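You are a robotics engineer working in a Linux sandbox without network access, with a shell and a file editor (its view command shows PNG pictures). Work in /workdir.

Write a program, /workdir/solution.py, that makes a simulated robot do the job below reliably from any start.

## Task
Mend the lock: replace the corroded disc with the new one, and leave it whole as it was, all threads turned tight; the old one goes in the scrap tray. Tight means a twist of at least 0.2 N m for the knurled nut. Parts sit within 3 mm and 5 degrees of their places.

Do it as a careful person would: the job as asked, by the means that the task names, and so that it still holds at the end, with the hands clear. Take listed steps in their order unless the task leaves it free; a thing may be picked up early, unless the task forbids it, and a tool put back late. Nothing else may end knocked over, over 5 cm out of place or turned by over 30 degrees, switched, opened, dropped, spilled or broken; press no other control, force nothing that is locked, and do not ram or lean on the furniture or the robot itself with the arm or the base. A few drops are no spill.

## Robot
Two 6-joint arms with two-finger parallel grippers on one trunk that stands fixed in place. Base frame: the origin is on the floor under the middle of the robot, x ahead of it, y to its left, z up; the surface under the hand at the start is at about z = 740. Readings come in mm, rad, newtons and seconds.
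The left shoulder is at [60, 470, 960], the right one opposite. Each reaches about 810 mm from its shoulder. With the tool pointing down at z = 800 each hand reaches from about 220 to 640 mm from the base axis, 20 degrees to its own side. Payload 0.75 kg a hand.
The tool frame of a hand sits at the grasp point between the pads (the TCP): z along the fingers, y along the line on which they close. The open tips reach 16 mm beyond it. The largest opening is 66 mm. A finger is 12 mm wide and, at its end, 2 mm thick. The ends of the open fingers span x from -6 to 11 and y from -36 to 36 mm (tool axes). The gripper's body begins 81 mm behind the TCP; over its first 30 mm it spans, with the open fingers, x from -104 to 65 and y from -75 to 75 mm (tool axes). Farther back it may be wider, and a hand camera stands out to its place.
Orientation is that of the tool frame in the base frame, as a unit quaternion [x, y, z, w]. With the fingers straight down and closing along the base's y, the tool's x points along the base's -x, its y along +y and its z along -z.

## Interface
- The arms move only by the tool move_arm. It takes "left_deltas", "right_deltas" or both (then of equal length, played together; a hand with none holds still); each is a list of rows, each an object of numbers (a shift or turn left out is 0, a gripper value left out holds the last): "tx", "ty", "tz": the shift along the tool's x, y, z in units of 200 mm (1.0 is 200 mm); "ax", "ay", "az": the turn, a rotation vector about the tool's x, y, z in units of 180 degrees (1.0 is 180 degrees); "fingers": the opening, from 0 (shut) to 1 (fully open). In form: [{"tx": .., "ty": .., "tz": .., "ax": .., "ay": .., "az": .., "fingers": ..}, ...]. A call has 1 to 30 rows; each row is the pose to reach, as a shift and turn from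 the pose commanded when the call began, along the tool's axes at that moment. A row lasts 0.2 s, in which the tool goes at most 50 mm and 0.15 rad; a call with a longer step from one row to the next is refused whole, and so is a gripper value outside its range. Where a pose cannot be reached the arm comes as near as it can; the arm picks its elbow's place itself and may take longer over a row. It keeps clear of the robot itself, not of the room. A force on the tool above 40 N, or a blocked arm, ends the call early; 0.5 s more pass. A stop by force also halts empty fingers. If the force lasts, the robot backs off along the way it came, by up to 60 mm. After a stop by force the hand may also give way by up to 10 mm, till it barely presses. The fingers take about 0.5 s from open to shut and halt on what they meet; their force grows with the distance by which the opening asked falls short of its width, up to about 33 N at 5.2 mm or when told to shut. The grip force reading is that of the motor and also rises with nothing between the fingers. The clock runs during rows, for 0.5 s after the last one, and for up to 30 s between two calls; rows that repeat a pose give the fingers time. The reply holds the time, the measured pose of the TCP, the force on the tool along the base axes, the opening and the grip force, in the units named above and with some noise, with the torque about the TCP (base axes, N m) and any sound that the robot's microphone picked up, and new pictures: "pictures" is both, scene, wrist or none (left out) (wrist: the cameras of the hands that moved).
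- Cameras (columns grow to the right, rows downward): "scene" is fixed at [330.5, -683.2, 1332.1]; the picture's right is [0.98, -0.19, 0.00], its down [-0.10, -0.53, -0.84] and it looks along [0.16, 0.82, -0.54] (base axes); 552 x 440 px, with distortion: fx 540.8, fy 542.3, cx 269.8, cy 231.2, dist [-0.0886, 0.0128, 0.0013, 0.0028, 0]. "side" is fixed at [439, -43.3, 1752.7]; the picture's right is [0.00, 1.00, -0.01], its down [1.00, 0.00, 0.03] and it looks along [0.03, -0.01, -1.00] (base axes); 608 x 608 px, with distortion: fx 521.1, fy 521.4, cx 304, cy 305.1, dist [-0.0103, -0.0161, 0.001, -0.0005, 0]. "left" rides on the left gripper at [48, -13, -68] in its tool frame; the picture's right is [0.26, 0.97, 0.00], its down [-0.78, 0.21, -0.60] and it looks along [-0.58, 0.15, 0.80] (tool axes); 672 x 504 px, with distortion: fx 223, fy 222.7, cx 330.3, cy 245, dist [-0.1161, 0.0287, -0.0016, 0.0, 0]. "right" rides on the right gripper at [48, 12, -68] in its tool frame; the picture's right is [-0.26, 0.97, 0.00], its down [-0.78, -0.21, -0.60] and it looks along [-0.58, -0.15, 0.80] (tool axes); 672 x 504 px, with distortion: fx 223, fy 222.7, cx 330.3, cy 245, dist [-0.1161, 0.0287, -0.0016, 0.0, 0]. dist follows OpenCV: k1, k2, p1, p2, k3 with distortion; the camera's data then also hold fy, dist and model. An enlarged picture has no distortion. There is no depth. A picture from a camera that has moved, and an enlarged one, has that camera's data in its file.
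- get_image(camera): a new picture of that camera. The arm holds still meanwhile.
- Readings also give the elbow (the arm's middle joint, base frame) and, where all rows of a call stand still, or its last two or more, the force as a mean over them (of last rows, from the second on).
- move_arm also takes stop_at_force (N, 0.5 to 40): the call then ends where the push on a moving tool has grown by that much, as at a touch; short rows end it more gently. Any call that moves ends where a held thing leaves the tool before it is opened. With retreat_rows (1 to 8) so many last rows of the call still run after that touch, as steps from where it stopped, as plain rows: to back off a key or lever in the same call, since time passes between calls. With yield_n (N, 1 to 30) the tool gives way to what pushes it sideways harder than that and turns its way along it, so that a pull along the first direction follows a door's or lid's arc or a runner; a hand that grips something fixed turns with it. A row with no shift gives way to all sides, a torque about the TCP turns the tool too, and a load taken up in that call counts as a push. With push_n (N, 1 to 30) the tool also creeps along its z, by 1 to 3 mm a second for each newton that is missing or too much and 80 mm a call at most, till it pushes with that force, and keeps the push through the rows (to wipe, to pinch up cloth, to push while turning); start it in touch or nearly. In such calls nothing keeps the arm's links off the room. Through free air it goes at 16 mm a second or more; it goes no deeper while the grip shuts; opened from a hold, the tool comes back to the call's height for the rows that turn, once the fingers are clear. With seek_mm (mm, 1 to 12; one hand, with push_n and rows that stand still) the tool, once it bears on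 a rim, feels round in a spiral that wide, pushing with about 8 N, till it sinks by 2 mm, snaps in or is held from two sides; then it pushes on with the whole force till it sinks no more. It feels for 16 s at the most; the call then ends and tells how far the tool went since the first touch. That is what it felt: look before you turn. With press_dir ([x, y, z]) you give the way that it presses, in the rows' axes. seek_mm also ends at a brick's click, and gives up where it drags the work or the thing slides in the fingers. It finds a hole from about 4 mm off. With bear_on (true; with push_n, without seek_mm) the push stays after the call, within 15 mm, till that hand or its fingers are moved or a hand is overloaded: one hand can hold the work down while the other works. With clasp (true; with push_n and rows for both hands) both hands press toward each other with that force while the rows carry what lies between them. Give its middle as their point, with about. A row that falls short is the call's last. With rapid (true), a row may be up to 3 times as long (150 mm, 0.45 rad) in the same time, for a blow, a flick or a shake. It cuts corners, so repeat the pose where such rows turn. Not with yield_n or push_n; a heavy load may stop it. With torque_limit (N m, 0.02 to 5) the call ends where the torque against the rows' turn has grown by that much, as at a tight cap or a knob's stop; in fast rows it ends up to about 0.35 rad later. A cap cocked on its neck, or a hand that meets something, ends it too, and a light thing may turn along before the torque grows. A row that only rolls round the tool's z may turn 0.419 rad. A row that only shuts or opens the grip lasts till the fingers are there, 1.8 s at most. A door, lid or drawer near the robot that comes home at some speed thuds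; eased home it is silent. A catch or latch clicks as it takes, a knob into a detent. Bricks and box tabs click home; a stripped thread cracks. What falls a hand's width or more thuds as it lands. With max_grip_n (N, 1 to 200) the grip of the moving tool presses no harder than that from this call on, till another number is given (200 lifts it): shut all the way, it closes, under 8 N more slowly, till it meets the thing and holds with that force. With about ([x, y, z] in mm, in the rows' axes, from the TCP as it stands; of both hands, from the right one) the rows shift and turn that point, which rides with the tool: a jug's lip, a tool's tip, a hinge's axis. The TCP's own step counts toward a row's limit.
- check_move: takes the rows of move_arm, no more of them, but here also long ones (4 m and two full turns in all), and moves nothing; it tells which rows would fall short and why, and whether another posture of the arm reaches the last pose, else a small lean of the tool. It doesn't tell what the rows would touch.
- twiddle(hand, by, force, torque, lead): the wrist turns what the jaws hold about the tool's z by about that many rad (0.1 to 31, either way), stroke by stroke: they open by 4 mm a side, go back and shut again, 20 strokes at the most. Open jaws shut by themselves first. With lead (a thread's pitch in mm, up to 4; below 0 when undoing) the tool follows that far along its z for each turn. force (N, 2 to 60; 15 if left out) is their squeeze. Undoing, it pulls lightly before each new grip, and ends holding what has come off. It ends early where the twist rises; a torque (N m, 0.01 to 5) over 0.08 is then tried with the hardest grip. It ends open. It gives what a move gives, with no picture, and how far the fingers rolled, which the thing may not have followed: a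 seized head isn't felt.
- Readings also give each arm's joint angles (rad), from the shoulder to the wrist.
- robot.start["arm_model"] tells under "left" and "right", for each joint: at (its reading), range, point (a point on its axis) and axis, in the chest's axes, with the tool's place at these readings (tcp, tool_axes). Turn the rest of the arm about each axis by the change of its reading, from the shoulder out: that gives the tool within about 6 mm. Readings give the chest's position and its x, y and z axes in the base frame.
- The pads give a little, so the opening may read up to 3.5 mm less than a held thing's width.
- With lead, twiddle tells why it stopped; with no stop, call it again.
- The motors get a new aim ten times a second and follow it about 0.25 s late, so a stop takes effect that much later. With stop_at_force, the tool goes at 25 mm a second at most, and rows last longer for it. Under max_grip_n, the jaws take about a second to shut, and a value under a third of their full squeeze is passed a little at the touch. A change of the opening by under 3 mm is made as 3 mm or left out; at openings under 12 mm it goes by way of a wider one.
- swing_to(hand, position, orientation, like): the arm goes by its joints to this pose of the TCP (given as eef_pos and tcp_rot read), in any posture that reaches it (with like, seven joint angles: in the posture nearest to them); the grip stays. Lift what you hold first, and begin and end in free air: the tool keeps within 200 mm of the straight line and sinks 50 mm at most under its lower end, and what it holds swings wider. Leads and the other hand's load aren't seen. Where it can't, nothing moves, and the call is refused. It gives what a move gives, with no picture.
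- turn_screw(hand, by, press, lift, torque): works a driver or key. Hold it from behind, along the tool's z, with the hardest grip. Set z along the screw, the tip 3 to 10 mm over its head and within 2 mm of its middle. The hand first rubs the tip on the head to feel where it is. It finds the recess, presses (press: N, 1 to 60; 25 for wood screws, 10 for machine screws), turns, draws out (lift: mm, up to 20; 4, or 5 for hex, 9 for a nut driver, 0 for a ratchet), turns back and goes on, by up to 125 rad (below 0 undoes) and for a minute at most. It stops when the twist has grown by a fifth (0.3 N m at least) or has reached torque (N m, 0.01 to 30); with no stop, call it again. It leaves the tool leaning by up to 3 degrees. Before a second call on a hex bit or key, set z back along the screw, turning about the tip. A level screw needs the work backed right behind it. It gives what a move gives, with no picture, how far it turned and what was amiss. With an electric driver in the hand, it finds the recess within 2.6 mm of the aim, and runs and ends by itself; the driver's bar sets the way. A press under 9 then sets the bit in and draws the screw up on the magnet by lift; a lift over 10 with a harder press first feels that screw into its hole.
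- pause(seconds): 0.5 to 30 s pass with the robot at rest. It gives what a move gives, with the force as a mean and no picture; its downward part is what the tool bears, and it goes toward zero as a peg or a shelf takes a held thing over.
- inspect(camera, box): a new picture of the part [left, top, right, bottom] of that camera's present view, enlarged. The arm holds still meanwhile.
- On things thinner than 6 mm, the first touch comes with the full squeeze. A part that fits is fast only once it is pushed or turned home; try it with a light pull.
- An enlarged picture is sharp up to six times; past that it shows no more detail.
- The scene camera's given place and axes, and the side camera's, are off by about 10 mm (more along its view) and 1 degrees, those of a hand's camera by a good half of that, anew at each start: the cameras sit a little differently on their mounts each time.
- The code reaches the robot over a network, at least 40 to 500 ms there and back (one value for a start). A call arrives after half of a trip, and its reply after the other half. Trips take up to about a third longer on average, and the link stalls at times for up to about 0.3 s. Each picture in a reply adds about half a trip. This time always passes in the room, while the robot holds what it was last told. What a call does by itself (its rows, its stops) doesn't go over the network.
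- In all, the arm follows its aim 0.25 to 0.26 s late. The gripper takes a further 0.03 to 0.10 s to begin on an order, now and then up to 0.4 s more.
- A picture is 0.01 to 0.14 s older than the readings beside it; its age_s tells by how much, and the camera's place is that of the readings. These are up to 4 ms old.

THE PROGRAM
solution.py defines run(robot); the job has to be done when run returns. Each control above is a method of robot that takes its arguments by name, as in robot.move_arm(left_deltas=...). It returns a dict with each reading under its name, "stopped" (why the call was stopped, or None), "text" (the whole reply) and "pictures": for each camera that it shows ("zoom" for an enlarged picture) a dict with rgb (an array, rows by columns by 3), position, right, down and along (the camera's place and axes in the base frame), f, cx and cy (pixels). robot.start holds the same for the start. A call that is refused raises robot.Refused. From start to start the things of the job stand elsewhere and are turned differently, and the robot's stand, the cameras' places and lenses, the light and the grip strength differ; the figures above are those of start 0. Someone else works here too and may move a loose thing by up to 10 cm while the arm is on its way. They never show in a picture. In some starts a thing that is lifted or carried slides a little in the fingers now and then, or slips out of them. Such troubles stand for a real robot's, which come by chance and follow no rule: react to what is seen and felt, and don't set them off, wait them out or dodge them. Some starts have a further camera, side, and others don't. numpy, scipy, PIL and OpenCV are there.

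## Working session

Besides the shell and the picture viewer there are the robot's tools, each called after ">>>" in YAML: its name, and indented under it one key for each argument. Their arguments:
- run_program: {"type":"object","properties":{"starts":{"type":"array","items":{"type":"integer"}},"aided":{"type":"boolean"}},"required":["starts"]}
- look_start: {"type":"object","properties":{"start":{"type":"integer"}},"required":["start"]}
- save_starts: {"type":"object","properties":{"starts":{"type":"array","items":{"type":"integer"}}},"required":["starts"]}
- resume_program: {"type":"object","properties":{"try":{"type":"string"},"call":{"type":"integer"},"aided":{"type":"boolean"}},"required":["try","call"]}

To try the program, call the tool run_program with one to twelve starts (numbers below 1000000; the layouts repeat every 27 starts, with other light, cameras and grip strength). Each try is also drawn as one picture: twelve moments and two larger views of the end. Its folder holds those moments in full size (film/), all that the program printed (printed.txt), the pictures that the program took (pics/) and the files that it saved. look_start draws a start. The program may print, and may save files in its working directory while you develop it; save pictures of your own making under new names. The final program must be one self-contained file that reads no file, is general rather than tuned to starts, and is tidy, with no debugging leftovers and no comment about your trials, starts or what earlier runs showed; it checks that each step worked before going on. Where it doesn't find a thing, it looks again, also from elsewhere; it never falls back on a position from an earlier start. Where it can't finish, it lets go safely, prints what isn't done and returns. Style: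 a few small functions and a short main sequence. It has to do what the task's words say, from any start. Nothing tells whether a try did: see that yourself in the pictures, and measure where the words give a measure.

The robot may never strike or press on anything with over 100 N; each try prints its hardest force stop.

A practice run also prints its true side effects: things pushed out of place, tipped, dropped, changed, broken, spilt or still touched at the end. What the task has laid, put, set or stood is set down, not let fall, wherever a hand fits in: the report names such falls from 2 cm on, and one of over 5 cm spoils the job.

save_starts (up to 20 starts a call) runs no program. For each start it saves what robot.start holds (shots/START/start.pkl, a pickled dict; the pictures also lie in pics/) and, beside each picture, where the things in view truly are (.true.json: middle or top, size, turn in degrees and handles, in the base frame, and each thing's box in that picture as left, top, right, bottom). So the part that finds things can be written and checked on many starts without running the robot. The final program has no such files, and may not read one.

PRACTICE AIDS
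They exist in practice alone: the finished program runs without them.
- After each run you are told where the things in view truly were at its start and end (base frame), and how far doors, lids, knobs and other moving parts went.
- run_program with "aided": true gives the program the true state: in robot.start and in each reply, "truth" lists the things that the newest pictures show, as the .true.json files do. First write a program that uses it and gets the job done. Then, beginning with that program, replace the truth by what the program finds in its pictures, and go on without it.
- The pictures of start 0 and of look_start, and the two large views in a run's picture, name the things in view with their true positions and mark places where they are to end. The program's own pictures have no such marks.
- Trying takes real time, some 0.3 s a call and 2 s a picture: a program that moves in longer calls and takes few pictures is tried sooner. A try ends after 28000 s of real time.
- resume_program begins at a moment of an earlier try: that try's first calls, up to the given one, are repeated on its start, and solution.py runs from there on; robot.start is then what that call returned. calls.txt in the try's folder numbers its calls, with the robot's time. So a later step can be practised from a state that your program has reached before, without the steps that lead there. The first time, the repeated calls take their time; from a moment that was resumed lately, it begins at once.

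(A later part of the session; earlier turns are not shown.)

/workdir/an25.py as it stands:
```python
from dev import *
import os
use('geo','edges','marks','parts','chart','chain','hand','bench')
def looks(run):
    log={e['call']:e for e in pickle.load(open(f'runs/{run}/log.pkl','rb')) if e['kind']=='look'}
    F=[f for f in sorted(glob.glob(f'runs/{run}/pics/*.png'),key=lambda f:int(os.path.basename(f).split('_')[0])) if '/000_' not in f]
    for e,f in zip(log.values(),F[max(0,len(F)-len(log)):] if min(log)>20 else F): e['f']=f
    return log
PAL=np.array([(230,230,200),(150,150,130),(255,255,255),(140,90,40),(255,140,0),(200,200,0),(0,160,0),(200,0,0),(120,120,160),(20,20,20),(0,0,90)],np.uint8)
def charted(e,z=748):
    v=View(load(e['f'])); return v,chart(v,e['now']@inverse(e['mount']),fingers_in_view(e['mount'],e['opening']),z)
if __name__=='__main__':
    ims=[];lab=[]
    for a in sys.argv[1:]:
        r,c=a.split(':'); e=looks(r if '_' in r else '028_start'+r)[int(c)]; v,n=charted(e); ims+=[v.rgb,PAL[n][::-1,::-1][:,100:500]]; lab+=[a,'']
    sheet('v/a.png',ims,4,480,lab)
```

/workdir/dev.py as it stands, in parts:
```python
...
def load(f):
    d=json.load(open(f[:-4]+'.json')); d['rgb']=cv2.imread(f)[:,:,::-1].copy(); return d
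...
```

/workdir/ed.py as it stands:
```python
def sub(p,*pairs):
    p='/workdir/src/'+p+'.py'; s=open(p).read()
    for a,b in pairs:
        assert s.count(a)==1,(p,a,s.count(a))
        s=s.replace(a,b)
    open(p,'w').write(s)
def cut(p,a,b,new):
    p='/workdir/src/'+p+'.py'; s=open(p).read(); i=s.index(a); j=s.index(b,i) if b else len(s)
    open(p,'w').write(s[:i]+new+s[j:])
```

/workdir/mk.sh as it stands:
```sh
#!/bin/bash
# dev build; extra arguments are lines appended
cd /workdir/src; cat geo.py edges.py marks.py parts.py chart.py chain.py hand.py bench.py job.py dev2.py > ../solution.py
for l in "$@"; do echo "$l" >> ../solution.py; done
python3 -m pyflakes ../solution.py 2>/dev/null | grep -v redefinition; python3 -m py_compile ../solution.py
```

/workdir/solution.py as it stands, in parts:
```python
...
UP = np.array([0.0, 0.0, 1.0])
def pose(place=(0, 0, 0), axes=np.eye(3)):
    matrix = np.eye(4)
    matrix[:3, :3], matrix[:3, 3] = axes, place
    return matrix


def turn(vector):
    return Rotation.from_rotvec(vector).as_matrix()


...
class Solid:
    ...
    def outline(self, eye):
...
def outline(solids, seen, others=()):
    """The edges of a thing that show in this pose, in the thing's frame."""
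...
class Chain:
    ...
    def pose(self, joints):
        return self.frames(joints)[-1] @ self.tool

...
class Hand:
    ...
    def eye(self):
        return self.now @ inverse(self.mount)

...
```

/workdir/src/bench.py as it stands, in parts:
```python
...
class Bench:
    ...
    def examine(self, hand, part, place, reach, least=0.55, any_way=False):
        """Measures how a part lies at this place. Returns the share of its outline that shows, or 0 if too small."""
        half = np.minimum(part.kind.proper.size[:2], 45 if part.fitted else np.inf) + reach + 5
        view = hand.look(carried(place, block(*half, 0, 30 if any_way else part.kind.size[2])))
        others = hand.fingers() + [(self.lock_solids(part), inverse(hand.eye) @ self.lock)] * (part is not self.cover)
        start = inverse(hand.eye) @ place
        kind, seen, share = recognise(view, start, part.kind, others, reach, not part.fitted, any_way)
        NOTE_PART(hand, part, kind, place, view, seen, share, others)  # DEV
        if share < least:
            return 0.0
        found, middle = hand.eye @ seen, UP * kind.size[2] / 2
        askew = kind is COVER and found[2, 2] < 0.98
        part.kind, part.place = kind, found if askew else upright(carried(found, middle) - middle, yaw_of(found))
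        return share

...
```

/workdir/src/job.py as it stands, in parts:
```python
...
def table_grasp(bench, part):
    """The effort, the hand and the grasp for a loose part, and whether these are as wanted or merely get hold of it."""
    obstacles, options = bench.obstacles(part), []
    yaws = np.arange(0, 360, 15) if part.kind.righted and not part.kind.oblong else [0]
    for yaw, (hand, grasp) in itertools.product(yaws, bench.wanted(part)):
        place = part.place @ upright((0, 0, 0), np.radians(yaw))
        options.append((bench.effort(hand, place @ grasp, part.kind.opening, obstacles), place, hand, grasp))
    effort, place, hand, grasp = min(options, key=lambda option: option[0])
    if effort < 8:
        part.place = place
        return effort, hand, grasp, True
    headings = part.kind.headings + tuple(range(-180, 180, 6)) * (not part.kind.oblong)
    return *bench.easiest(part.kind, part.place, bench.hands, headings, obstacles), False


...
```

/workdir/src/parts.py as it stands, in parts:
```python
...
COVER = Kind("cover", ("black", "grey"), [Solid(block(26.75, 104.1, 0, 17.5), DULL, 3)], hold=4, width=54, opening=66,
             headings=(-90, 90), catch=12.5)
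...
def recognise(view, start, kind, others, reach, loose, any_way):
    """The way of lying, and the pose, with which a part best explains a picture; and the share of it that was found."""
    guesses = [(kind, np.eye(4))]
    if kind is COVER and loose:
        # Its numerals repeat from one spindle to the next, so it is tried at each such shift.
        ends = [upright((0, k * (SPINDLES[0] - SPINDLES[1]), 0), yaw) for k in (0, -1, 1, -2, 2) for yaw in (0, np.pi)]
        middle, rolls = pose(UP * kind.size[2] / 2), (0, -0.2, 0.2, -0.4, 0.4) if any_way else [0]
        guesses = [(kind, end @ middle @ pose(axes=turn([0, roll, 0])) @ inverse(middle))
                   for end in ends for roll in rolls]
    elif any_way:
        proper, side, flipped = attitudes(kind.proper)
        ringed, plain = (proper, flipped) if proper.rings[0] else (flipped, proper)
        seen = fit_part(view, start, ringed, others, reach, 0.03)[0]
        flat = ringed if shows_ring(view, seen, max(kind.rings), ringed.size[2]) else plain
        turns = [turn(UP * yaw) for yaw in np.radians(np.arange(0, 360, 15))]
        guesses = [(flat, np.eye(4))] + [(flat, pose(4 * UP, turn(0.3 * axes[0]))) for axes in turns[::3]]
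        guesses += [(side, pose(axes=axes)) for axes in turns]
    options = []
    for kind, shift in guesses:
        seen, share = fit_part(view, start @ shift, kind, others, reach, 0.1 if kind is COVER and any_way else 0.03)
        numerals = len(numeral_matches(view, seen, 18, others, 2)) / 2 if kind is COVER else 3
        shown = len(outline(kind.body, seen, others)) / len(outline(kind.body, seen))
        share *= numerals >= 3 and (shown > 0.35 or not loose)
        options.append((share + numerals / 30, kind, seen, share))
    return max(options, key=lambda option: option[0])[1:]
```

```bash
cd /workdir && cat > /tmp/e.py <<'E'
from ed import *
sub('parts',
("""        options.append((share + numerals / 30, kind, seen, share))
""","""        doubt = 0.1 * (kind is not COVER and shift[2, 2] < 0.99)
        options.append((share + numerals / 30 - doubt, kind, seen, share))
"""))
sub('bench',("""        askew = kind is COVER and found[2, 2] < 0.98
""","""        askew = (kind is COVER or part.fallen) and found[2, 2] < 0.98
"""))
sub('job',("""    if effort < 8:
        part.place = place
""","""    if effort < 8 and (part is bench.cover or place[2, 2] > 0.98):
        part.place = place
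"""))
E
PYTHONPATH=. python3 /tmp/e.py; grep -n -B14 -A8 "refused" runs/049_start562/dev.txt | cut -c1-260 | head -90; grep -n -i "refus\|swing" runs/049_start562/calls.txt | cut -c1-330 | sed -n 18,40p; grep -c "refused" runs/0[34]*/dev.txt | grep -v ":0"
```

```text
83-[221] candidate cover 0.45 [496.  18.] was [468.4  25.5]
84-[222]   examine cover up 0.79 [-18.   -2.2  11.1] [-0.3 24.2 -2.6] at [478.   15.8 780.7] -0.6 T[485.  14. 787.] z768.0 y-90.0 t24
85-[222] table grasp 11.653746813945865 left False
86-[226]   examine cover up 1.0 [2.6 2.  3.5] [ 0.4  0.9 -0.9] at [480.6  17.8 784.2] -1.3 T[485.  14. 787.] z768.0 y-90.0 t24
87-[228]   examine cover up 1.0 [ 0.6 -0.8 -0.2] [-0.  -0.1  0.2] at [481.2  17.  784. ] -1.1 T[485.  14. 787.] z768.0 y-90.0 t24
88-[229] landed [ 0.1  1.2 -3.3]
89-[230]   examine cover up 0.0 [-6.8 28.9 -0.8] [  1.  -14.3   1.3] at [474.4  46.  783.3] 0.6 T[485.  14. 787.] z768.0 y-90.0 t24
90-[230] table grasp 12.017122689540617 left False
91-[235]   examine cover up 1.0 [-0.6  0.7  0.2] [-0.  -0.1 -0.3] at [480.6  17.7 784.3] -1.4 T[485.  14. 787.] z768.0 y-90.0 t24
92-[237]   examine cover up 1.0 [ 1.1 -0.6 -0.4] [-0.  -0.1  0.3] at [481.7  17.2 783.9] -1.2 T[485.  14. 787.] z768.0 y-90.0 t24
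93-[242] landed [ 2.3 -0.8  3. ]
94-[243]   examine cover up 0.86 [ 0.5 -0.4 -0.3] [-0.   0.   0.1] at [482.2  16.7 783.5] -1.1 T[485.  14. 787.] z768.0 y-90.0 t24
95-[247]   load cover 0.67 1.0 [-0.1 -0.4  0.2] [ 0.   0.2 -0. ] w 53.3
96-[247] park cover 5.0 (array([328. , 348. , 741.1]), np.float64(139.0))
97:[249] TROUBLE the left arm refused a move: it found no way there; nothing moved 
98-[250] park cover 5.0 (array([328. , 348. , 741.1]), np.float64(139.0))
99:[252] TROUBLE the left arm refused a move: it found no way there; nothing moved 
100-[253] park cover 5.0 (array([328. , 348. , 741.1]), np.float64(139.0))
101:[256] TROUBLE the left arm refused a move: it found no way there; nothing moved 
102-[259] park cover 5.0 (array([328. , 348. , 741.1]), np.float64(139.0))
103-[271] set down cover [ 2.1 -0.9 -4.1] [-2.7  3.6 10.4]
104-[278] candidate cover 0.97 [334. 340.] was [330.1 347.1]
105-[279]   examine cover up 1.0 [ 0.1  1.6 -0. ] [-1.1 -1.3  1.3] at [334.1 341.6 741.1] 139.3 T[337. 341. 749.] z740.0 y50.0 t0
106-[279] table grasp 2.642705804545376 left True
107-[283]   examine cover up 1.0 [-0.   1.8 -3.2] [ 0.4 -1.5  0.1] at [333.9 343.5 737.9] 139.4 T[337. 341. 749.] z740.0 y50.0 t0
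108-[285]   examine cover up 1.0 [-0.6  0.2  0.2] [ 0.6 -1.7  0.1] at [333.1 343.7 738.1] 139.5 T[337. 341. 749.] z740.0 y50.0 t0
109-[286] landed [-1.   1.4  0.5]
190:190 374.2 s swing_to
202:202 393.1 s swing_to
204:204 399.2 s swing_to
218:218 418.4 s swing_to
220:220 422.4 s swing_to
224:224 447.1 s swing_to
233:233 518.1 s swing_to
248:248 598.1 s swing_to
250:250 600.7 s swing_to
254:254 609.9 s swing_to
255:255 610.7 s swing_to
257:257 616.5 s swing_to
273:273 642.5 s swing_to
277:277 669.0 s swing_to
289:289 754.2 s swing_to
301:301 773.1 s swing_to
305:305 775.9 s swing_to
318:318 793.2 s swing_to
330:330 813.3 s swing_to
333:333 822.7 s swing_to
339:339 836.3 s swing_to
341:341 841.2 s swing_to
355:355 860.0 s swing_to
runs/032_start233/dev.txt:12
runs/039_start319/dev.txt:1
runs/049_start562/dev.txt:3
```

```bash
cd /workdir && sed -n 243,275p runs/049_start562/calls.txt | cut -c1-200; cat > an73.py <<'E'
from an25 import *
L=pickle.load(open('runs/049_start562/log.pkl','rb'))
for e in L:
    if 243<=e['call']<=272 and e['kind']=='send':
        print(e['call'],e['side'],e['time'],e['now'][:3,3].round(),'joints',e['joints'].round(2),'aim',e['aim'].round(2),'lean',np.degrees(np.arccos(-e['now'][2,2])).round())
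s=pickle.load(open('runs/049_start562/start.pkl','rb'))
for j in s['arm_model']['left']['joints'] if 'joints' in s['arm_model']['left'] else []: print(j['range'])
E
python3 an73.py; cat src/chain.py
```

```text
243 574.2 s inspect
244 591.9 s move_arm
245 594.6 s move_arm
246 596.4 s move_arm
247 596.5 s inspect
248 598.1 s swing_to
249 599.2 s move_arm
250 600.7 s swing_to
251 601.8 s move_arm
252 607.2 s move_arm
253 608.8 s move_arm
254 609.9 s swing_to
255 610.7 s swing_to
256 615.7 s move_arm
257 616.5 s swing_to
258 616.5 s get_image
259 620.2 s move_arm
260 621.4 s move_arm
261 622.6 s move_arm
262 623.8 s move_arm
263 625.0 s move_arm
264 626.2 s move_arm
265 627.4 s move_arm
266 628.6 s move_arm
267 629.8 s move_arm
268 631.2 s move_arm
269 633.0 s move_arm
270 634.4 s move_arm
271 636.6 s move_arm
272 641.6 s move_arm
273 642.5 s swing_to
274 642.6 s get_image
275 643.5 s inspect
244 left 591.9 [485.  16. 790.] joints [ 0.54  1.11  0.86  1.    1.19 -1.23] aim [ 0.55  1.09  0.85  1.01  1.19 -1.23] lean 50.0
245 left 594.6 [485.  17. 820.] joints [ 0.54  1.04  0.88  0.98  1.21 -1.19] aim [ 0.55  0.99  0.87  0.98  1.22 -1.18] lean 50.0
246 left 596.4 [485.  18. 869.] joints [ 0.54  0.96  0.87  0.95  1.26 -1.1 ] aim [ 0.55  0.9   0.85  0.95  1.27 -1.09] lean 50.0
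248 left 598.1 [484.  20. 903.] joints [ 0.54  0.92  0.82  0.92  1.33 -1.01] aim [ 0.55  0.87  0.8   0.92  1.33 -1.  ] lean 49.0
250 left 599.2 [484.  20. 904.] joints [ 0.54  0.92  0.82  0.92  1.33 -1.01] aim [ 0.55  0.87  0.8   0.92  1.33 -1.  ] lean 49.0
251 left 600.7 [484.  22. 934.] joints [ 0.54  0.92  0.73  0.89  1.4  -0.92] aim [ 0.55  0.86  0.71  0.9   1.4  -0.92] lean 49.0
253 left 601.8 [484.  22. 936.] joints [ 0.54  0.91  0.73  0.89  1.4  -0.92] aim [ 0.55  0.86  0.72  0.9   1.4  -0.92] lean 49.0
254 left 607.2 [393. 213. 898.] joints [ 0.63 -0.02  2.34  0.8   0.06 -0.24] aim [ 0.92  0.12  2.25 -0.81  1.15  2.28] lean 45.0
255 left 608.8 [394. 219. 896.] joints [ 0.63 -0.02  2.34  0.19  0.05  0.4 ] aim [ 0.92  0.13  2.24 -0.8   1.18  2.29] lean 44.0
258 left 609.9 [393. 221. 936.] joints [ 0.63 -0.11  2.29  0.04  0.21  0.54] aim [ 0.64 -0.15  2.27  0.06  0.21  0.53] lean 43.0
259 left 610.7 [393. 221. 936.] joints [ 0.63 -0.11  2.29  0.05  0.21  0.53] aim [ 0.64 -0.15  2.27  0.06  0.21  0.53] lean 43.0
260 left 615.7 [328. 348. 872.] joints [ 0.92  0.13  2.25 -0.8   1.17  2.29] aim [ 0.92  0.13  2.24 -0.8   1.18  2.29] lean 46.0
261 left 616.5 [328. 348. 871.] joints [ 0.92  0.13  2.25 -0.8   1.17  2.29] aim [ 0.92  0.13  2.24 -0.8   1.18  2.29] lean 46.0
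263 left 620.2 [328. 348. 765.] joints [ 0.92  0.47  2.27 -0.95  0.95  2.6 ] aim [ 0.92  0.46  2.27 -0.96  0.94  2.6 ] lean 46.0
264 left 621.4 [329. 348. 763.] joints [ 0.92  0.47  2.27 -0.96  0.94  2.61] aim [ 0.92  0.47  2.26 -0.97  0.94  2.61] lean 46.0
265 left 622.6 [329. 347. 759.] joints [ 0.92  0.48  2.27 -0.97  0.93  2.62] aim [ 0.92  0.48  2.26 -0.97  0.93  2.62] lean 46.0
266 left 623.8 [329. 348. 756.] joints [ 0.92  0.5   2.27 -0.97  0.93  2.63] aim [ 0.92  0.49  2.26 -0.98  0.93  2.63] lean 46.0
267 left 625.0 [329. 348. 754.] joints [ 0.92  0.5   2.27 -0.98  0.93  2.64] aim [ 0.92  0.5   2.26 -0.98  0.92  2.64] lean 46.0
268 left 626.2 [329. 348. 751.] joints [ 0.92  0.51  2.27 -0.99  0.92  2.65] aim [ 0.92  0.51  2.26 -0.99  0.92  2.65] lean 46.0
269 left 627.4 [329. 348. 748.] joints [ 0.92  0.53  2.26 -0.99  0.92  2.65] aim [ 0.92  0.52  2.26 -1.    0.91  2.66] lean 46.0
270 left 628.6 [330. 348. 746.] joints [ 0.92  0.54  2.26 -1.    0.92  2.67] aim [ 0.92  0.53  2.25 -1.    0.91  2.67] lean 46.0
271 left 629.8 [330. 348. 744.] joints [ 0.92  0.54  2.26 -1.    0.91  2.68] aim [ 0.92  0.54  2.25 -1.01  0.9   2.68] lean 46.0
272 left 631.2 [330. 346. 742.] joints [ 0.92  0.54  2.26 -1.    0.9   2.67] aim [ 0.92  0.54  2.25 -1.01  0.9   2.68] lean 46.0


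class Chain:
    """The six moving joints of one arm."""
    MOVING = [0, 1, 3, 4, 5, 6]

    def __init__(self, model, chest):
        self.rest = np.array(model["at"])[self.MOVING]
        self.range = np.array(model["range"])[self.MOVING]
        self.points = carried(chest, np.array(model["point"])[self.MOVING])
        self.axes = unit(np.array(model["axis"])[self.MOVING]) @ chest[:3, :3].T
        self.tool = chest @ pose(model["tcp"], Rotation.from_matrix(np.array(model["tool_axes"]).T).as_matrix())

    def frames(self, joints):
        links = [np.eye(4)]
        for point, axes in zip(self.points, turn(self.axes * (joints - self.rest)[:, None])):
            links.append(links[-1] @ pose(point - axes @ point, axes))
        return links

    def pose(self, joints):
        return self.frames(joints)[-1] @ self.tool

    def slopes(self, joints):
        """The tool's shift and turn for a turn of each joint, and the tool's pose."""
        links = self.frames(joints)
        tool = links[-1] @ self.tool
        axes = np.array([link[:3, :3] @ axis for link, axis in zip(links, self.axes)])
        points = np.array([carried(link, point) for link, point in zip(links, self.points)])
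        return np.vstack([np.cross(axes, tool[:3, 3] - points).T, axes.T]), tool

    def solve(self, goal, near):
        """Joint angles for a pose of the tool, or None where it is out of reach."""
        joints = np.array(near, float)
        for _ in range(40):
            slopes, tool = self.slopes(joints)
            step = np.linalg.lstsq(slopes, gap(tool, goal), rcond=1e-9)[0]
            size = np.abs(step).max()
            joints = np.clip(joints + step * min(1.0, 0.25 / (size + 1e-12)), *self.range.T)
            if size < 1e-6:
                return joints
        return None


def leaning(place, heading, lean):
    """Tool pose with the fingers down, their tips swung out toward the heading."""
    return pose(place, turn(UP * heading) @ turn([0, -lean, 0]) @ np.diag([-1.0, 1.0, -1.0]))


def short_steps(chain, start, aims, spin):
    """The same way through these joint aims, in steps that fit in a row."""
    for aim in aims:
        step = gap(chain.pose(start), chain.pose(aim))
        count = int(max(np.linalg.norm(step[:3]) / 44, np.linalg.norm(step[3:]) / spin)) + 1
        yield from np.linspace(start, aim, count + 1)[1:]
        start = aim
```

```bash
cd /workdir && grep "=====" runs/049_start552/dev.txt; ./mk.sh "RESUME=('049_start552',5)"
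```

```text
[0] ===== 0 ready the hands t 0.0 real 0
[4] ===== 1 find the lock, the tray and the new disc t None real 5
[22] ===== 2 take off knob 1 t None real 33
[45] ===== 3 take off knob 2 t 63.7 real 69
[67] ===== 4 take off knob 3 t 93.8 real 101
[93] ===== 5 take off the nut t 136.2 real 140
```

>>> resume_program:
  try: "049_start552"
  call: 93
  aided: true

```text
start 552: the program ran to its end; ended at 1537 s after 675 calls; force stops 0; side effects: none; picture: runs/050_start552/film.png
truly, at the start (base frame, mm): disc middle [564.0, -82.0, 746.0], turned 159.0 degrees; lock cover middle [467.0, 23.0, 781.0], turned -90.0 degrees; knurled nut middle [467.0, -51.0, 797.0], turned -90.0 degrees; lock knob middle [467.0, 95.0, 799.0], turned -90.0 degrees; lock knob middle [467.0, 49.0, 799.0], turned -90.0 degrees; lock knob middle [467.0, 3.0, 799.0], turned -90.0 degrees; scrap top [373.0, 270.0, 744.0], turned -74.0 degrees; scrap tray middle [373.0, 270.0, 751.0], turned -74.0 degrees
truly, at the end (base frame, mm): disc middle [467.0, 95.0, 779.0], turned -90.0 degrees; disc middle [467.0, 48.0, 779.0], turned -89.0 degrees; disc middle [467.0, 3.0, 779.0], turned -90.0 degrees; lock cover middle [467.0, 23.0, 781.0], turned -90.0 degrees; knurled nut middle [467.0, -51.0, 797.0], turned -16.0 degrees; lock knob middle [467.0, 95.0, 799.0], turned -89.0 degrees; lock knob middle [467.0, 49.0, 799.0], turned -90.0 degrees; lock knob middle [467.0, 3.0, 799.0], turned -90.0 degrees; corroded disc middle [378.0, 268.0, 750.0], turned -99.0 degrees; scrap top [373.0, 270.0, 744.0], turned -74.0 degrees; scrap tray middle [373.0, 270.0, 751.0], turned -74.0 degrees
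The lock is mended.
```

```bash
cd /workdir && md5sum solution.py bak/final_043.py && grep -n -A48 "left the tool" runs/050_start552/dev.txt | cut -c1-200 | head -75; grep -E "TROUBLE|CRASH|CHECK|=====" runs/050_start552/dev.txt | cut -c1-200
```

```text
103959208edcbe39e93ab27ade0ce442  solution.py
f6215edaaf04f2324a604c26de0889f3  bak/final_043.py
27:[181] !! right t 371.9 [472.2 -43.9 818.8] F [ 1.3  0.8 -2. ] w 0.0 stopped in row 2 (right hand): the held thing left the tool; the commanded pose is now the measured one []
28:[181] TROUBLE the right arm was stopped: stopped in row 2 (right hand): the held thing left the tool; the commanded pose is now the measured one 
29-[184] grasp knob right 1.4 49.0 0.35
30-[187]   sight r 12 0.65 [ 2.8  0.  -0.1] [-0.7  1.3 -0.4]
31-[191]   examine nut up 0.17 [ 5.  -2.5 -7.2] [-0.4  0.6 -0. ] at [473.4 -51.7 788. ] -1.1 T[470. -39. 801.] z784.0 y56.0 t40
32-[195] candidate nut 0.68 [ 468. -112.] was [468.4 -49.2]
33-[196]   examine nut side 0.42 [ 1.5 13.3 -2.3] [  0.   -0.  135.2] at [469.5 -98.7 736.9] 134.1 T[470. -39. 801.] z784.0 y56.0 t40
34-[196] candidate nut 0.54 [474. -40.] was [468.4 -49.2]
35-[197]   examine nut side 0.49 [ 0.2  2.3 -5.7] [ 0.3 -0.5 69.9] at [474.2 -37.7 783. ] 68.9 T[470. -39. 801.] z784.0 y56.0 t40
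36-[197] candidate nut 0.41 [508. -68.] was [468.4 -49.2]
37-[198]   examine nut side 0.53 [-13.   -4.6  -6.9] [ -0.2   0.  121.9] at [495.  -72.6 760.7] 120.9 T[470. -39. 801.] z784.0 y56.0 t40
38-[198] candidate nut 0.51 [660.   0.] was [468.4 -49.2]
39-[199]   examine nut up 0.25 [ 12.4 -13.7  -2.9] [-0.1  0.2 -0. ] at [672.4 -13.7 736.3] -1.1 T[470. -39. 801.] z784.0 y56.0 t40
40-[199] candidate nut 0.32 [430. -32.] was [468.4 -49.2]
41-[200]   examine nut up 0.0 [ 0. -0. -0.] [-0.  0. -0.] at [430.  -32.  767.6] -1.1 T[470. -39. 801.] z784.0 y56.0 t40
42-[203] candidate nut 0.74 [472. -36.] was [468.4 -49.2]
43-[204]   examine nut side 0.62 [-3.9 -5.1  6. ] [-2.4  3.7 68.5] at [468.1 -41.1 794.7] 67.4 T[470. -39. 801.] z784.0 y56.0 t40
44-[204] candidate nut 0.71 [ 466. -110.] was [468.4 -49.2]
45-[205]   examine nut flip 0.36 [0.  1.7 3.6] [ 0.4  0.1 -0. ] at [ 466.  -108.3  742.8] -1.0 T[470. -39. 801.] z784.0 y56.0 t40
46-[205] candidate nut 0.48 [512. -82.] was [468.4 -49.2]
47-[206]   examine nut up 0.0 [-9.4 -4.5 -3.5] [0. 0. 0.] at [502.6 -86.5 735.7] -1.1 T[470. -39. 801.] z784.0 y56.0 t40
48-[206] candidate nut 0.44 [514. -50.] was [468.4 -49.2]
49-[207]   examine nut up 0.0 [-13.1 -12.6   0. ] [-0.  0. -0.] at [500.9 -62.6 739.2] -1.1 T[470. -39. 801.] z784.0 y56.0 t40
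50-[207] candidate nut 0.39 [516. -20.] was [468.4 -49.2]
51-[208]   examine nut up 0.0 [-12.7   9.6  -4.7] [ 0. -0. -0.] at [503.3 -10.4 734.5] -1.1 T[470. -39. 801.] z784.0 y56.0 t40
52-[211] candidate nut 0.36 [ 438. -134.] was [468.5 -40.1]
53-[212]   examine nut up 0.0 [-0.  0.  0.] [-0. -0.  0.] at [ 438.  -134.   739.2] 67.4 T[470. -39. 801.] z784.0 y56.0 t40
54-[212] candidate nut 0.51 [ 688. -208.] was [468.5 -40.1]
55-[213]   examine nut up 0.31 [ 4.4 -8.8  5.4] [-0.  0. -0.] at [ 692.4 -216.8  744.6] 67.4 T[470. -39. 801.] z784.0 y56.0 t40
56-[213] candidate nut 0.24 [432. -12.] was [468.5 -40.1]
57-[218] candidate nut 0.84 [476. -42.] was [468.5 -40.1]
58-[219]   examine nut side 0.42 [ 3.4 -1.9 -8.1] [-0.2 -0.  60.1] at [479.4 -43.9 780.6] 127.6 T[470. -39. 801.] z784.0 y56.0 t40
59-[219] candidate nut 0.66 [468. 158.] was [468.5 -40.1]
60-[220]   examine nut side 0.43 [ 1.5 -1.6 -6. ] [   0.1    1.1 -150. ] at [469.5 156.4 733.2] -82.6 T[470. -39. 801.] z784.0 y56.0 t40
61-[220] candidate nut 0.42 [518.  -8.] was [468.5 -40.1]
62-[221]   examine nut up 0.0 [-14.8  -5.2   2.3] [ 0. -0.  0.] at [503.2 -13.2 741.5] 67.4 T[470. -39. 801.] z784.0 y56.0 t40
63-[221] candidate nut 0.36 [518. -34.] was [468.5 -40.1]
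64-[222]   examine nut side 0.36 [-5.1 10.3  1.4] [  0.2   0.2 119.8] at [512.9 -23.7 740.6] -172.8 T[470. -39. 801.] z784.0 y56.0 t40
65-[222] candidate nut 0.37 [518.  18.] was [468.5 -40.1]
66-[223]   examine nut side 0.42 [ -7.4 -10.9  -1.1] [  0.4   0.7 165.8] at [510.6   7.1 738.1] -126.8 T[470. -39. 801.] z784.0 y56.0 t40
67-[226] candidate nut 0.66 [468. 158.] was [468.5 -40.1]
68-[227]   examine nut side 0.52 [  4.4 -13.9   5. ] [  -0.8   -4.6 -155.1] at [472.4 144.1 744.2] -87.7 T[470. -39. 801.] z784.0 y56.0 t40
69-[227] candidate nut 0.38 [368. 126.] was [468.5 -40.1]
70-[228]   examine nut flip 0.39 [-3.5 -2.4  8.1] [-0.3 -0.6  0. ] at [364.5 123.6 747.3] 67.4 T[470. -39. 801.] z784.0 y56.0 t40
71-[228] candidate nut 0.38 [512. 148.] was [468.5 -40.1]
72-[229]   examine nut side 0.36 [-15.8 -11.6  -7.9] [  0.5   0.4 119. ] at [496.2 136.4 759.7] -173.6 T[470. -39. 801.] z784.0 y56.0 t40
73-[229] candidate nut 0.21 [430. -60.] was [468.5 -40.1]
74-[234] candidate nut 0.46 [518. -88.] was [468.5 -40.1]
75-[235]   examine nut side 0.48 [-12.4  -3.5  -6.6] [-0.3 -0.  57.7] at [505.6 -91.5 732.6] 125.1 T[470. -39. 801.] z784.0 y56.0 t40
76-[235] candidate nut 0.41 [ 472. -112.] was [468.5 -40.1]
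[93] ===== 5 take off the nut t 0.0 real 103
[181] TROUBLE the right arm was stopped: stopped in row 2 (right hand): the held thing left the tool; the commanded pose is now the measured one 
[326] ===== 6 take off the cover t 809.5 real 879
[351] ===== 7 find the corroded disc t 851.7 real 914
[356] ===== 8 lay the corroded disc in the tray t None real 920
[382] ===== 9 put on the new disc t None real 953
[449] CHECK new disc True [ 0.4 -0.4 -0. ] 0.6 True
[449] ===== 10 put on the cover t None real 1045
[488] CHECK cover True [ 0.  -0.1 -0.1] 0.0 True
[488] ===== 11 screw the nut tight t None real 1109
[645] CHECK nut True [-0.4 -0.1 -0. ] 0 True
[645] ===== 12 press on knob 1 t None real 1373
[689] CHECK knob True [ 0.  -0.  -0.6] 0.7 True
[689] ===== 13 press on knob 2 t None real 1425
[724] CHECK knob True [ 0.1 -0.1 -0.2] -0.1 True
[724] ===== 14 press on knob 3 t None real 1465
[760] CHECK knob True [-0.  -0.1 -0.5] -0.5 True
```

View /workdir/runs/050_start552/film.png

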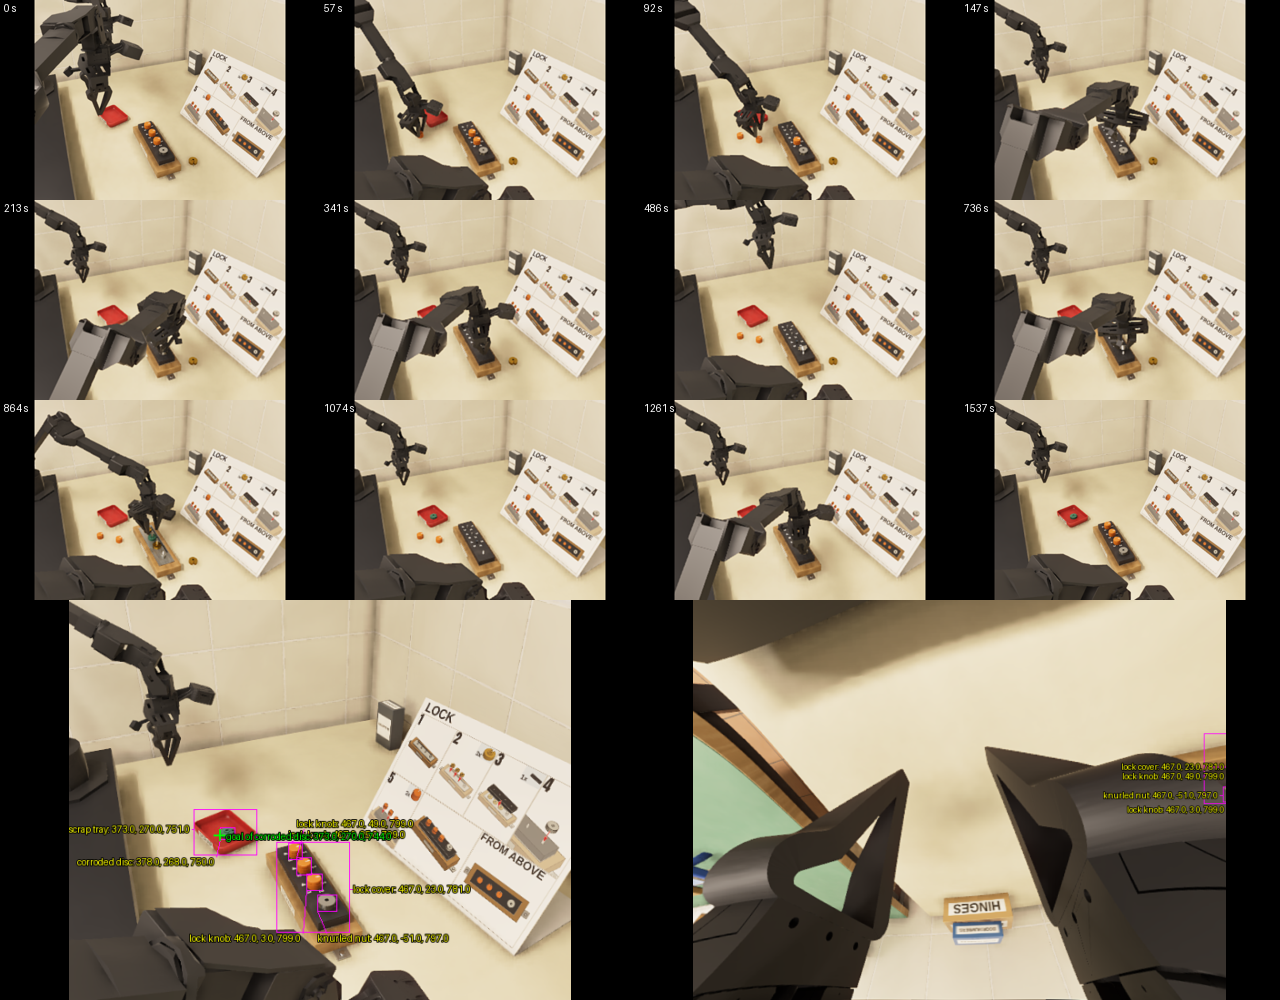

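```bash
cd /workdir && cp bak/final_043.py solution.py && awk -F'[][]' '$2>=236 && $2<=326' runs/050_start552/dev.txt | grep -v candidate | cut -c1-190 | tail -32
cat > /tmp/e.py <<'E'
from ed import *
sub('parts',
("""        guesses = [(flat, np.eye(4))] + [(flat, pose(4 * UP, turn(0.3 * axes[0]))) for axes in turns[::3]]
        guesses += [(side, pose(axes=axes)) for axes in turns]
""","""        guesses = [(flat, np.eye(4))] + [(side, pose(axes=axes)) for axes in turns]
        guesses += [(flat, pose(12 * lean * UP, turn(lean * axes[0]))) for lean in (0.3, 0.65) for axes in turns[::3]]
"""))
E
PYTHONPATH=. python3 /tmp/e.py
cat > an74.py <<'E'
from an72 import *
import an72
an72.old=lambda v,s,k,*a:(k,s,0)
if __name__=='__main__':
    J=[(r,c,looks(r)[c]) for r,cs in (('050_start552',(197,204,219,198,227)),('049_start552',(196,219)),('049_start562',(363,386)),('040_start359',(506,532)),('033_start248',(420,543)),('049_start555',(123,))) for c in cs]
    for o in Pool(2).imap(one,J): print(o.split('|')[0],'|',o.split('|')[2],flush=True)
E
time timeout 200 python3 an74.py 2>/dev/null
```

```text
[250]   examine nut side 0.5 [-5.4 -8.3 -4.9] [ -0.1  -0.1 106.8] at [472.6 -48.3 783.8] 174.2 T[470. -39. 801.] z784.0 y56.0 t40
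[256]   examine nut side 0.46 [-12.    4.1  -4. ] [  0.4  -0.4 -49. ] at [502.  114.1 763.6] 18.4 T[470. -39. 801.] z784.0 y56.0 t40
[257]   examine nut side 0.4 [-14.   -4.9  -2.3] [  0.3   0.2 106.7] at [498.  139.1 765.3] 174.1 T[470. -39. 801.] z784.0 y56.0 t40
[258]   examine nut side 0.34 [-8.2 14.1 -3.7] [  0.2  -0.4 -75.3] at [503.8  54.1 763.8] -7.9 T[470. -39. 801.] z784.0 y56.0 t40
[259]   examine nut up 0.0 [-8.8 15.2 -4.1] [-0.1  0.1 -0. ] at [507.2  99.2 735.1] 67.4 T[470. -39. 801.] z784.0 y56.0 t40
[260]   examine nut side 0.46 [-14.6  -1.4  -5.1] [ 1.2  0.1 54.4] at [465.4 160.6 734.1] 121.8 T[470. -39. 801.] z784.0 y56.0 t40
[264]   examine nut side 0.4 [-3.9  4.9  9.3] [  3.2   2.4 119.8] at [472.1 -33.1 798. ] -172.7 T[470. -39. 801.] z784.0 y56.0 t40
[265]   examine nut side 0.41 [-12.8  -2.    5.8] [ 0.2 -0.  28.8] at [455.2 154.  745. ] 96.3 T[470. -39. 801.] z784.0 y56.0 t40
[266]   examine nut up 0.0 [-4.6 -8.2 -2.4] [-0.  0. -0.] at [509.4   7.8 736.8] 67.4 T[470. -39. 801.] z784.0 y56.0 t40
[267]   examine nut side 0.19 [16.3 -3.6  4.9] [  0.4  -0.4 -44.8] at [434.3 -37.6 744.1] 22.7 T[470. -39. 801.] z784.0 y56.0 t40
[271]   examine nut side 0.55 [4.7 1.4 2.5] [-0.1  0.  93.5] at [464.7 -40.6 791.2] 161.0 T[470. -39. 801.] z784.0 y56.0 t40
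[272]   examine nut side 0.33 [-5.6 -2.9 -3.9] [  0.1  -0.2 -69.7] at [462.4  -0.9 784.8] -2.2 T[470. -39. 801.] z784.0 y56.0 t40
[273]   examine nut side 0.28 [-0.6  4.4 -6.2] [  0.1  -0.2 -74.3] at [465.4  48.4 782.5] -6.8 T[470. -39. 801.] z784.0 y56.0 t40
[274]   examine nut side 0.49 [ 6.3 -0.6 -5.2] [-1.6  0.4 19.6] at [464.3 159.4 734. ] 87.1 T[470. -39. 801.] z784.0 y56.0 t40
[274] table grasp 0.5995542040687258 right False
[280]   examine nut side 0.57 [ 2.3 -0.  -6. ] [0.  0.  3.5] at [470.9 -40.1 788.7] 70.9 T[470. -39. 801.] z784.0 y56.0 t40
[282]   examine nut side 0.52 [1.6 1.  0.2] [ 0.5 -0.1 -0.7] at [472.5 -39.1 788.9] 70.2 T[470. -39. 801.] z784.0 y56.0 t40
[283] landed [0.3 0.3 0.4]
[286]   load nut 0.35 1.0 [-0.9  2.2  2. ] [-0.9  0.5 -1.6] w 24.9
[286]   load nut 0.34 1.0 [-0.8  2.3  1.7] [ 0.1  0.1 -0.8] w 24.9
[286] park nut 2.1 (array([ 400. , -204. ,  739.2]), np.float64(-1.0))
[296] set down nut [-0.8 -0.8 -0.3] [-0.5  0.1  6.2]
[304]   examine nut up 0.82 [-1.1  1.2  1.3] [-0.1 -0.9 -0. ] at [ 392.9 -204.8  740.5] -1.2 T[ 393. -207.  747.] z740.0 y-21.0 t0
[304] table grasp 1.2935552162277604 right True
[308]   examine nut up 0.93 [ 2.  -1.7 -1.6] [-0.2  1.1  0. ] at [ 394.8 -206.5  738.8] -1.2 T[ 393. -207.  747.] z740.0 y-21.0 t0
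[310]   examine nut up 0.9 [ 0.9 -0.1  0. ] [-0.   1.4 -0. ] at [ 395.8 -206.5  738.9] -1.2 T[ 393. -207.  747.] z740.0 y-21.0 t0
[312] landed [-1.3 -0.1 -1.1]
[316]   load nut 0.91 1.0 [-0.3 -0.1  0.1] [ 0.7  1.7 -0. ] w 25.1
[316] park nut 2.3 (array([ 376. , -168. ,  739.2]), np.float64(-41.0))
[323] set down nut [-1.  -0.8 -0.4] [-1.8 -1.1 10.6]
[326] ===== 6 take off the cover t 809.5 real 879
[326] grasp cover left 2.7 -91.0 0.4
050_start552 197 nut        |  side 0.49 [474 -38 797] t 1 v0.92 T[470 -39 801] t40
050_start552 204 nut        |  side 0.62 [469 -40 809] t 4 v1.00 T[470 -39 801] t40
050_start552 219 nut        |  side 0.42 [479 -44 795] t 0 v0.79 T[470 -39 801] t40
050_start552 198 nut        |  up   0.71 [493 -66 772] t37 v0.37 T[470 -39 801] t40
050_start552 227 nut        |  side 0.52 [472 145 758] t 3 v0.51 T[470 -39 801] t40
049_start552 196 nut        |  up   0.90 [480 -39 797] t17 v1.00 T[477 -40 799] t18
049_start552 219 nut        |  up   0.93 [479 -40 799] t18 v1.00 T[477 -40 799] t18
049_start562 363 new disc   |  flip 0.91 [289  49 748] t 1 v1.00 T[291  46 746] t180
049_start562 386 new disc   |  side 0.90 [308  46 756] t 0 v1.00 T[309  43 755] t90
040_start359 506 nut        |  side 0.73 [ 337 -264  763] t 0 v1.00 T[ 345 -265  753] t90
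040_start359 532 nut        |  up   0.79 [ 350 -209  759] t 1 v1.00 T[ 358 -209  747] t0
033_start248 420 nut        |  side 0.84 [460 -67 802] t 0 v0.94 T[470 -67 803] t90
033_start248 543 nut        |  side 0.85 [471 -57 801] t 1 v0.91 T[486 -59 803] t90
049_start555 123 knob       |  side 0.70 [ 330 -248  750] t 1 v1.00 T[ 330 -246  752] t87
real	1m11.093s
user	2m11.659s
sys	0m6.692s
```

```bash
cd /workdir && cat > /tmp/e.py <<'E'
from ed import *
sub('parts',
("""        guesses += [(flat, pose(12 * lean * UP, turn(lean * axes[0]))) for lean in (0.3, 0.65) for axes in turns[::3]]
""","""        guesses += [(flat, pose(4 * UP, turn(0.3 * axes[0]))) for axes in turns[::3]]
"""),
("""        shown = len(outline(kind.body, seen, others)) / len(outline(kind.body, seen))
        share *= numerals >= 3 and (shown > 0.35 or not loose)
        doubt = 0.1 * (kind is not COVER and shift[2, 2] < 0.99)
""","""        share, doubt = share * (numerals >= 3), 0.0
        if any_way and kind is not COVER:
            # A mostly hidden outline fits anywhere, and a leaning one fits a level part nearly as well.
            share *= len(outline(kind.body, seen, others)) > 0.5 * len(outline(kind.body, seen))
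            doubt = 0.1 * (shift[2, 2] < 0.99)
"""))
E
PYTHONPATH=. python3 /tmp/e.py; sed -n '/^def recognise/,$p' src/parts.py; timeout 150 python3 an74.py 2>/dev/null; python3 final.py && python3 -m py_compile solution.py && grep -nE "DEV|SAY\(|NOTE_|LOG\(|DRAW\(|open\(|truth|pickle" solution.py; cp solution.py bak/final_051.py; cp -r src bak/src_051; md5sum solution.py
```

```text
def recognise(view, start, kind, others, reach, loose, any_way):
    """The way of lying, and the pose, with which a part best explains a picture; and the share of it that was found."""
    guesses = [(kind, np.eye(4))]
    if kind is COVER and loose:
        # Its numerals repeat from one spindle to the next, so it is tried at each such shift.
        ends = [upright((0, k * (SPINDLES[0] - SPINDLES[1]), 0), yaw) for k in (0, -1, 1, -2, 2) for yaw in (0, np.pi)]
        middle, rolls = pose(UP * kind.size[2] / 2), (0, -0.2, 0.2, -0.4, 0.4) if any_way else [0]
        guesses = [(kind, end @ middle @ pose(axes=turn([0, roll, 0])) @ inverse(middle))
                   for end in ends for roll in rolls]
    elif any_way:
        proper, side, flipped = attitudes(kind.proper)
        ringed, plain = (proper, flipped) if proper.rings[0] else (flipped, proper)
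        seen = fit_part(view, start, ringed, others, reach, 0.03)[0]
        flat = ringed if shows_ring(view, seen, max(kind.rings), ringed.size[2]) else plain
        turns = [turn(UP * yaw) for yaw in np.radians(np.arange(0, 360, 15))]
        guesses = [(flat, np.eye(4))] + [(side, pose(axes=axes)) for axes in turns]
        guesses += [(flat, pose(4 * UP, turn(0.3 * axes[0]))) for axes in turns[::3]]
    options = []
    for kind, shift in guesses:
        seen, share = fit_part(view, start @ shift, kind, others, reach, 0.1 if kind is COVER and any_way else 0.03)
        numerals = len(numeral_matches(view, seen, 18, others, 2)) / 2 if kind is COVER else 3
        share, doubt = share * (numerals >= 3), 0.0
        if any_way and kind is not COVER:
            # A mostly hidden outline fits anywhere, and a leaning one fits a level part nearly as well.
            share *= len(outline(kind.body, seen, others)) > 0.5 * len(outline(kind.body, seen))
            doubt = 0.1 * (shift[2, 2] < 0.99)
        options.append((share + numerals / 30 - doubt, kind, seen, share))
    return max(options, key=lambda option: option[0])[1:]
050_start552 197 nut        |  side 0.49 [474 -38 797] t 1 v0.92 T[470 -39 801] t40
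050_start552 204 nut        |  side 0.62 [469 -40 809] t 4 v1.00 T[470 -39 801] t40
050_start552 219 nut        |  side 0.42 [479 -44 795] t 0 v0.79 T[470 -39 801] t40
050_start552 198 nut        |  side 0.53 [495 -73 775] t 0 v0.52 T[470 -39 801] t40
050_start552 227 nut        |  side 0.52 [472 145 758] t 3 v0.51 T[470 -39 801] t40
049_start552 196 nut        |  up   0.90 [480 -39 797] t17 v1.00 T[477 -40 799] t18
049_start552 219 nut        |  up   0.93 [479 -40 799] t18 v1.00 T[477 -40 799] t18
049_start562 363 new disc   |  flip 0.91 [289  49 748] t 1 v1.00 T[291  46 746] t180
049_start562 386 new disc   |  side 0.90 [308  46 756] t 0 v1.00 T[309  43 755] t90
040_start359 506 nut        |  side 0.73 [ 337 -264  763] t 0 v1.00 T[ 345 -265  753] t90
040_start359 532 nut        |  up   0.79 [ 350 -209  759] t 1 v1.00 T[ 358 -209  747] t0
033_start248 420 nut        |  side 0.84 [460 -67 802] t 0 v0.94 T[470 -67 803] t90
033_start248 543 nut        |  side 0.85 [471 -57 801] t 1 v0.91 T[486 -59 803] t90
049_start555 123 knob       |  side 0.70 [ 330 -248  750] t 1 v1.00 T[ 330 -246  752] t87
unused []
undefined set()
long recognise 28
1878 lines
f4870021338f686b08dd32a7571227a1  solution.py
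```

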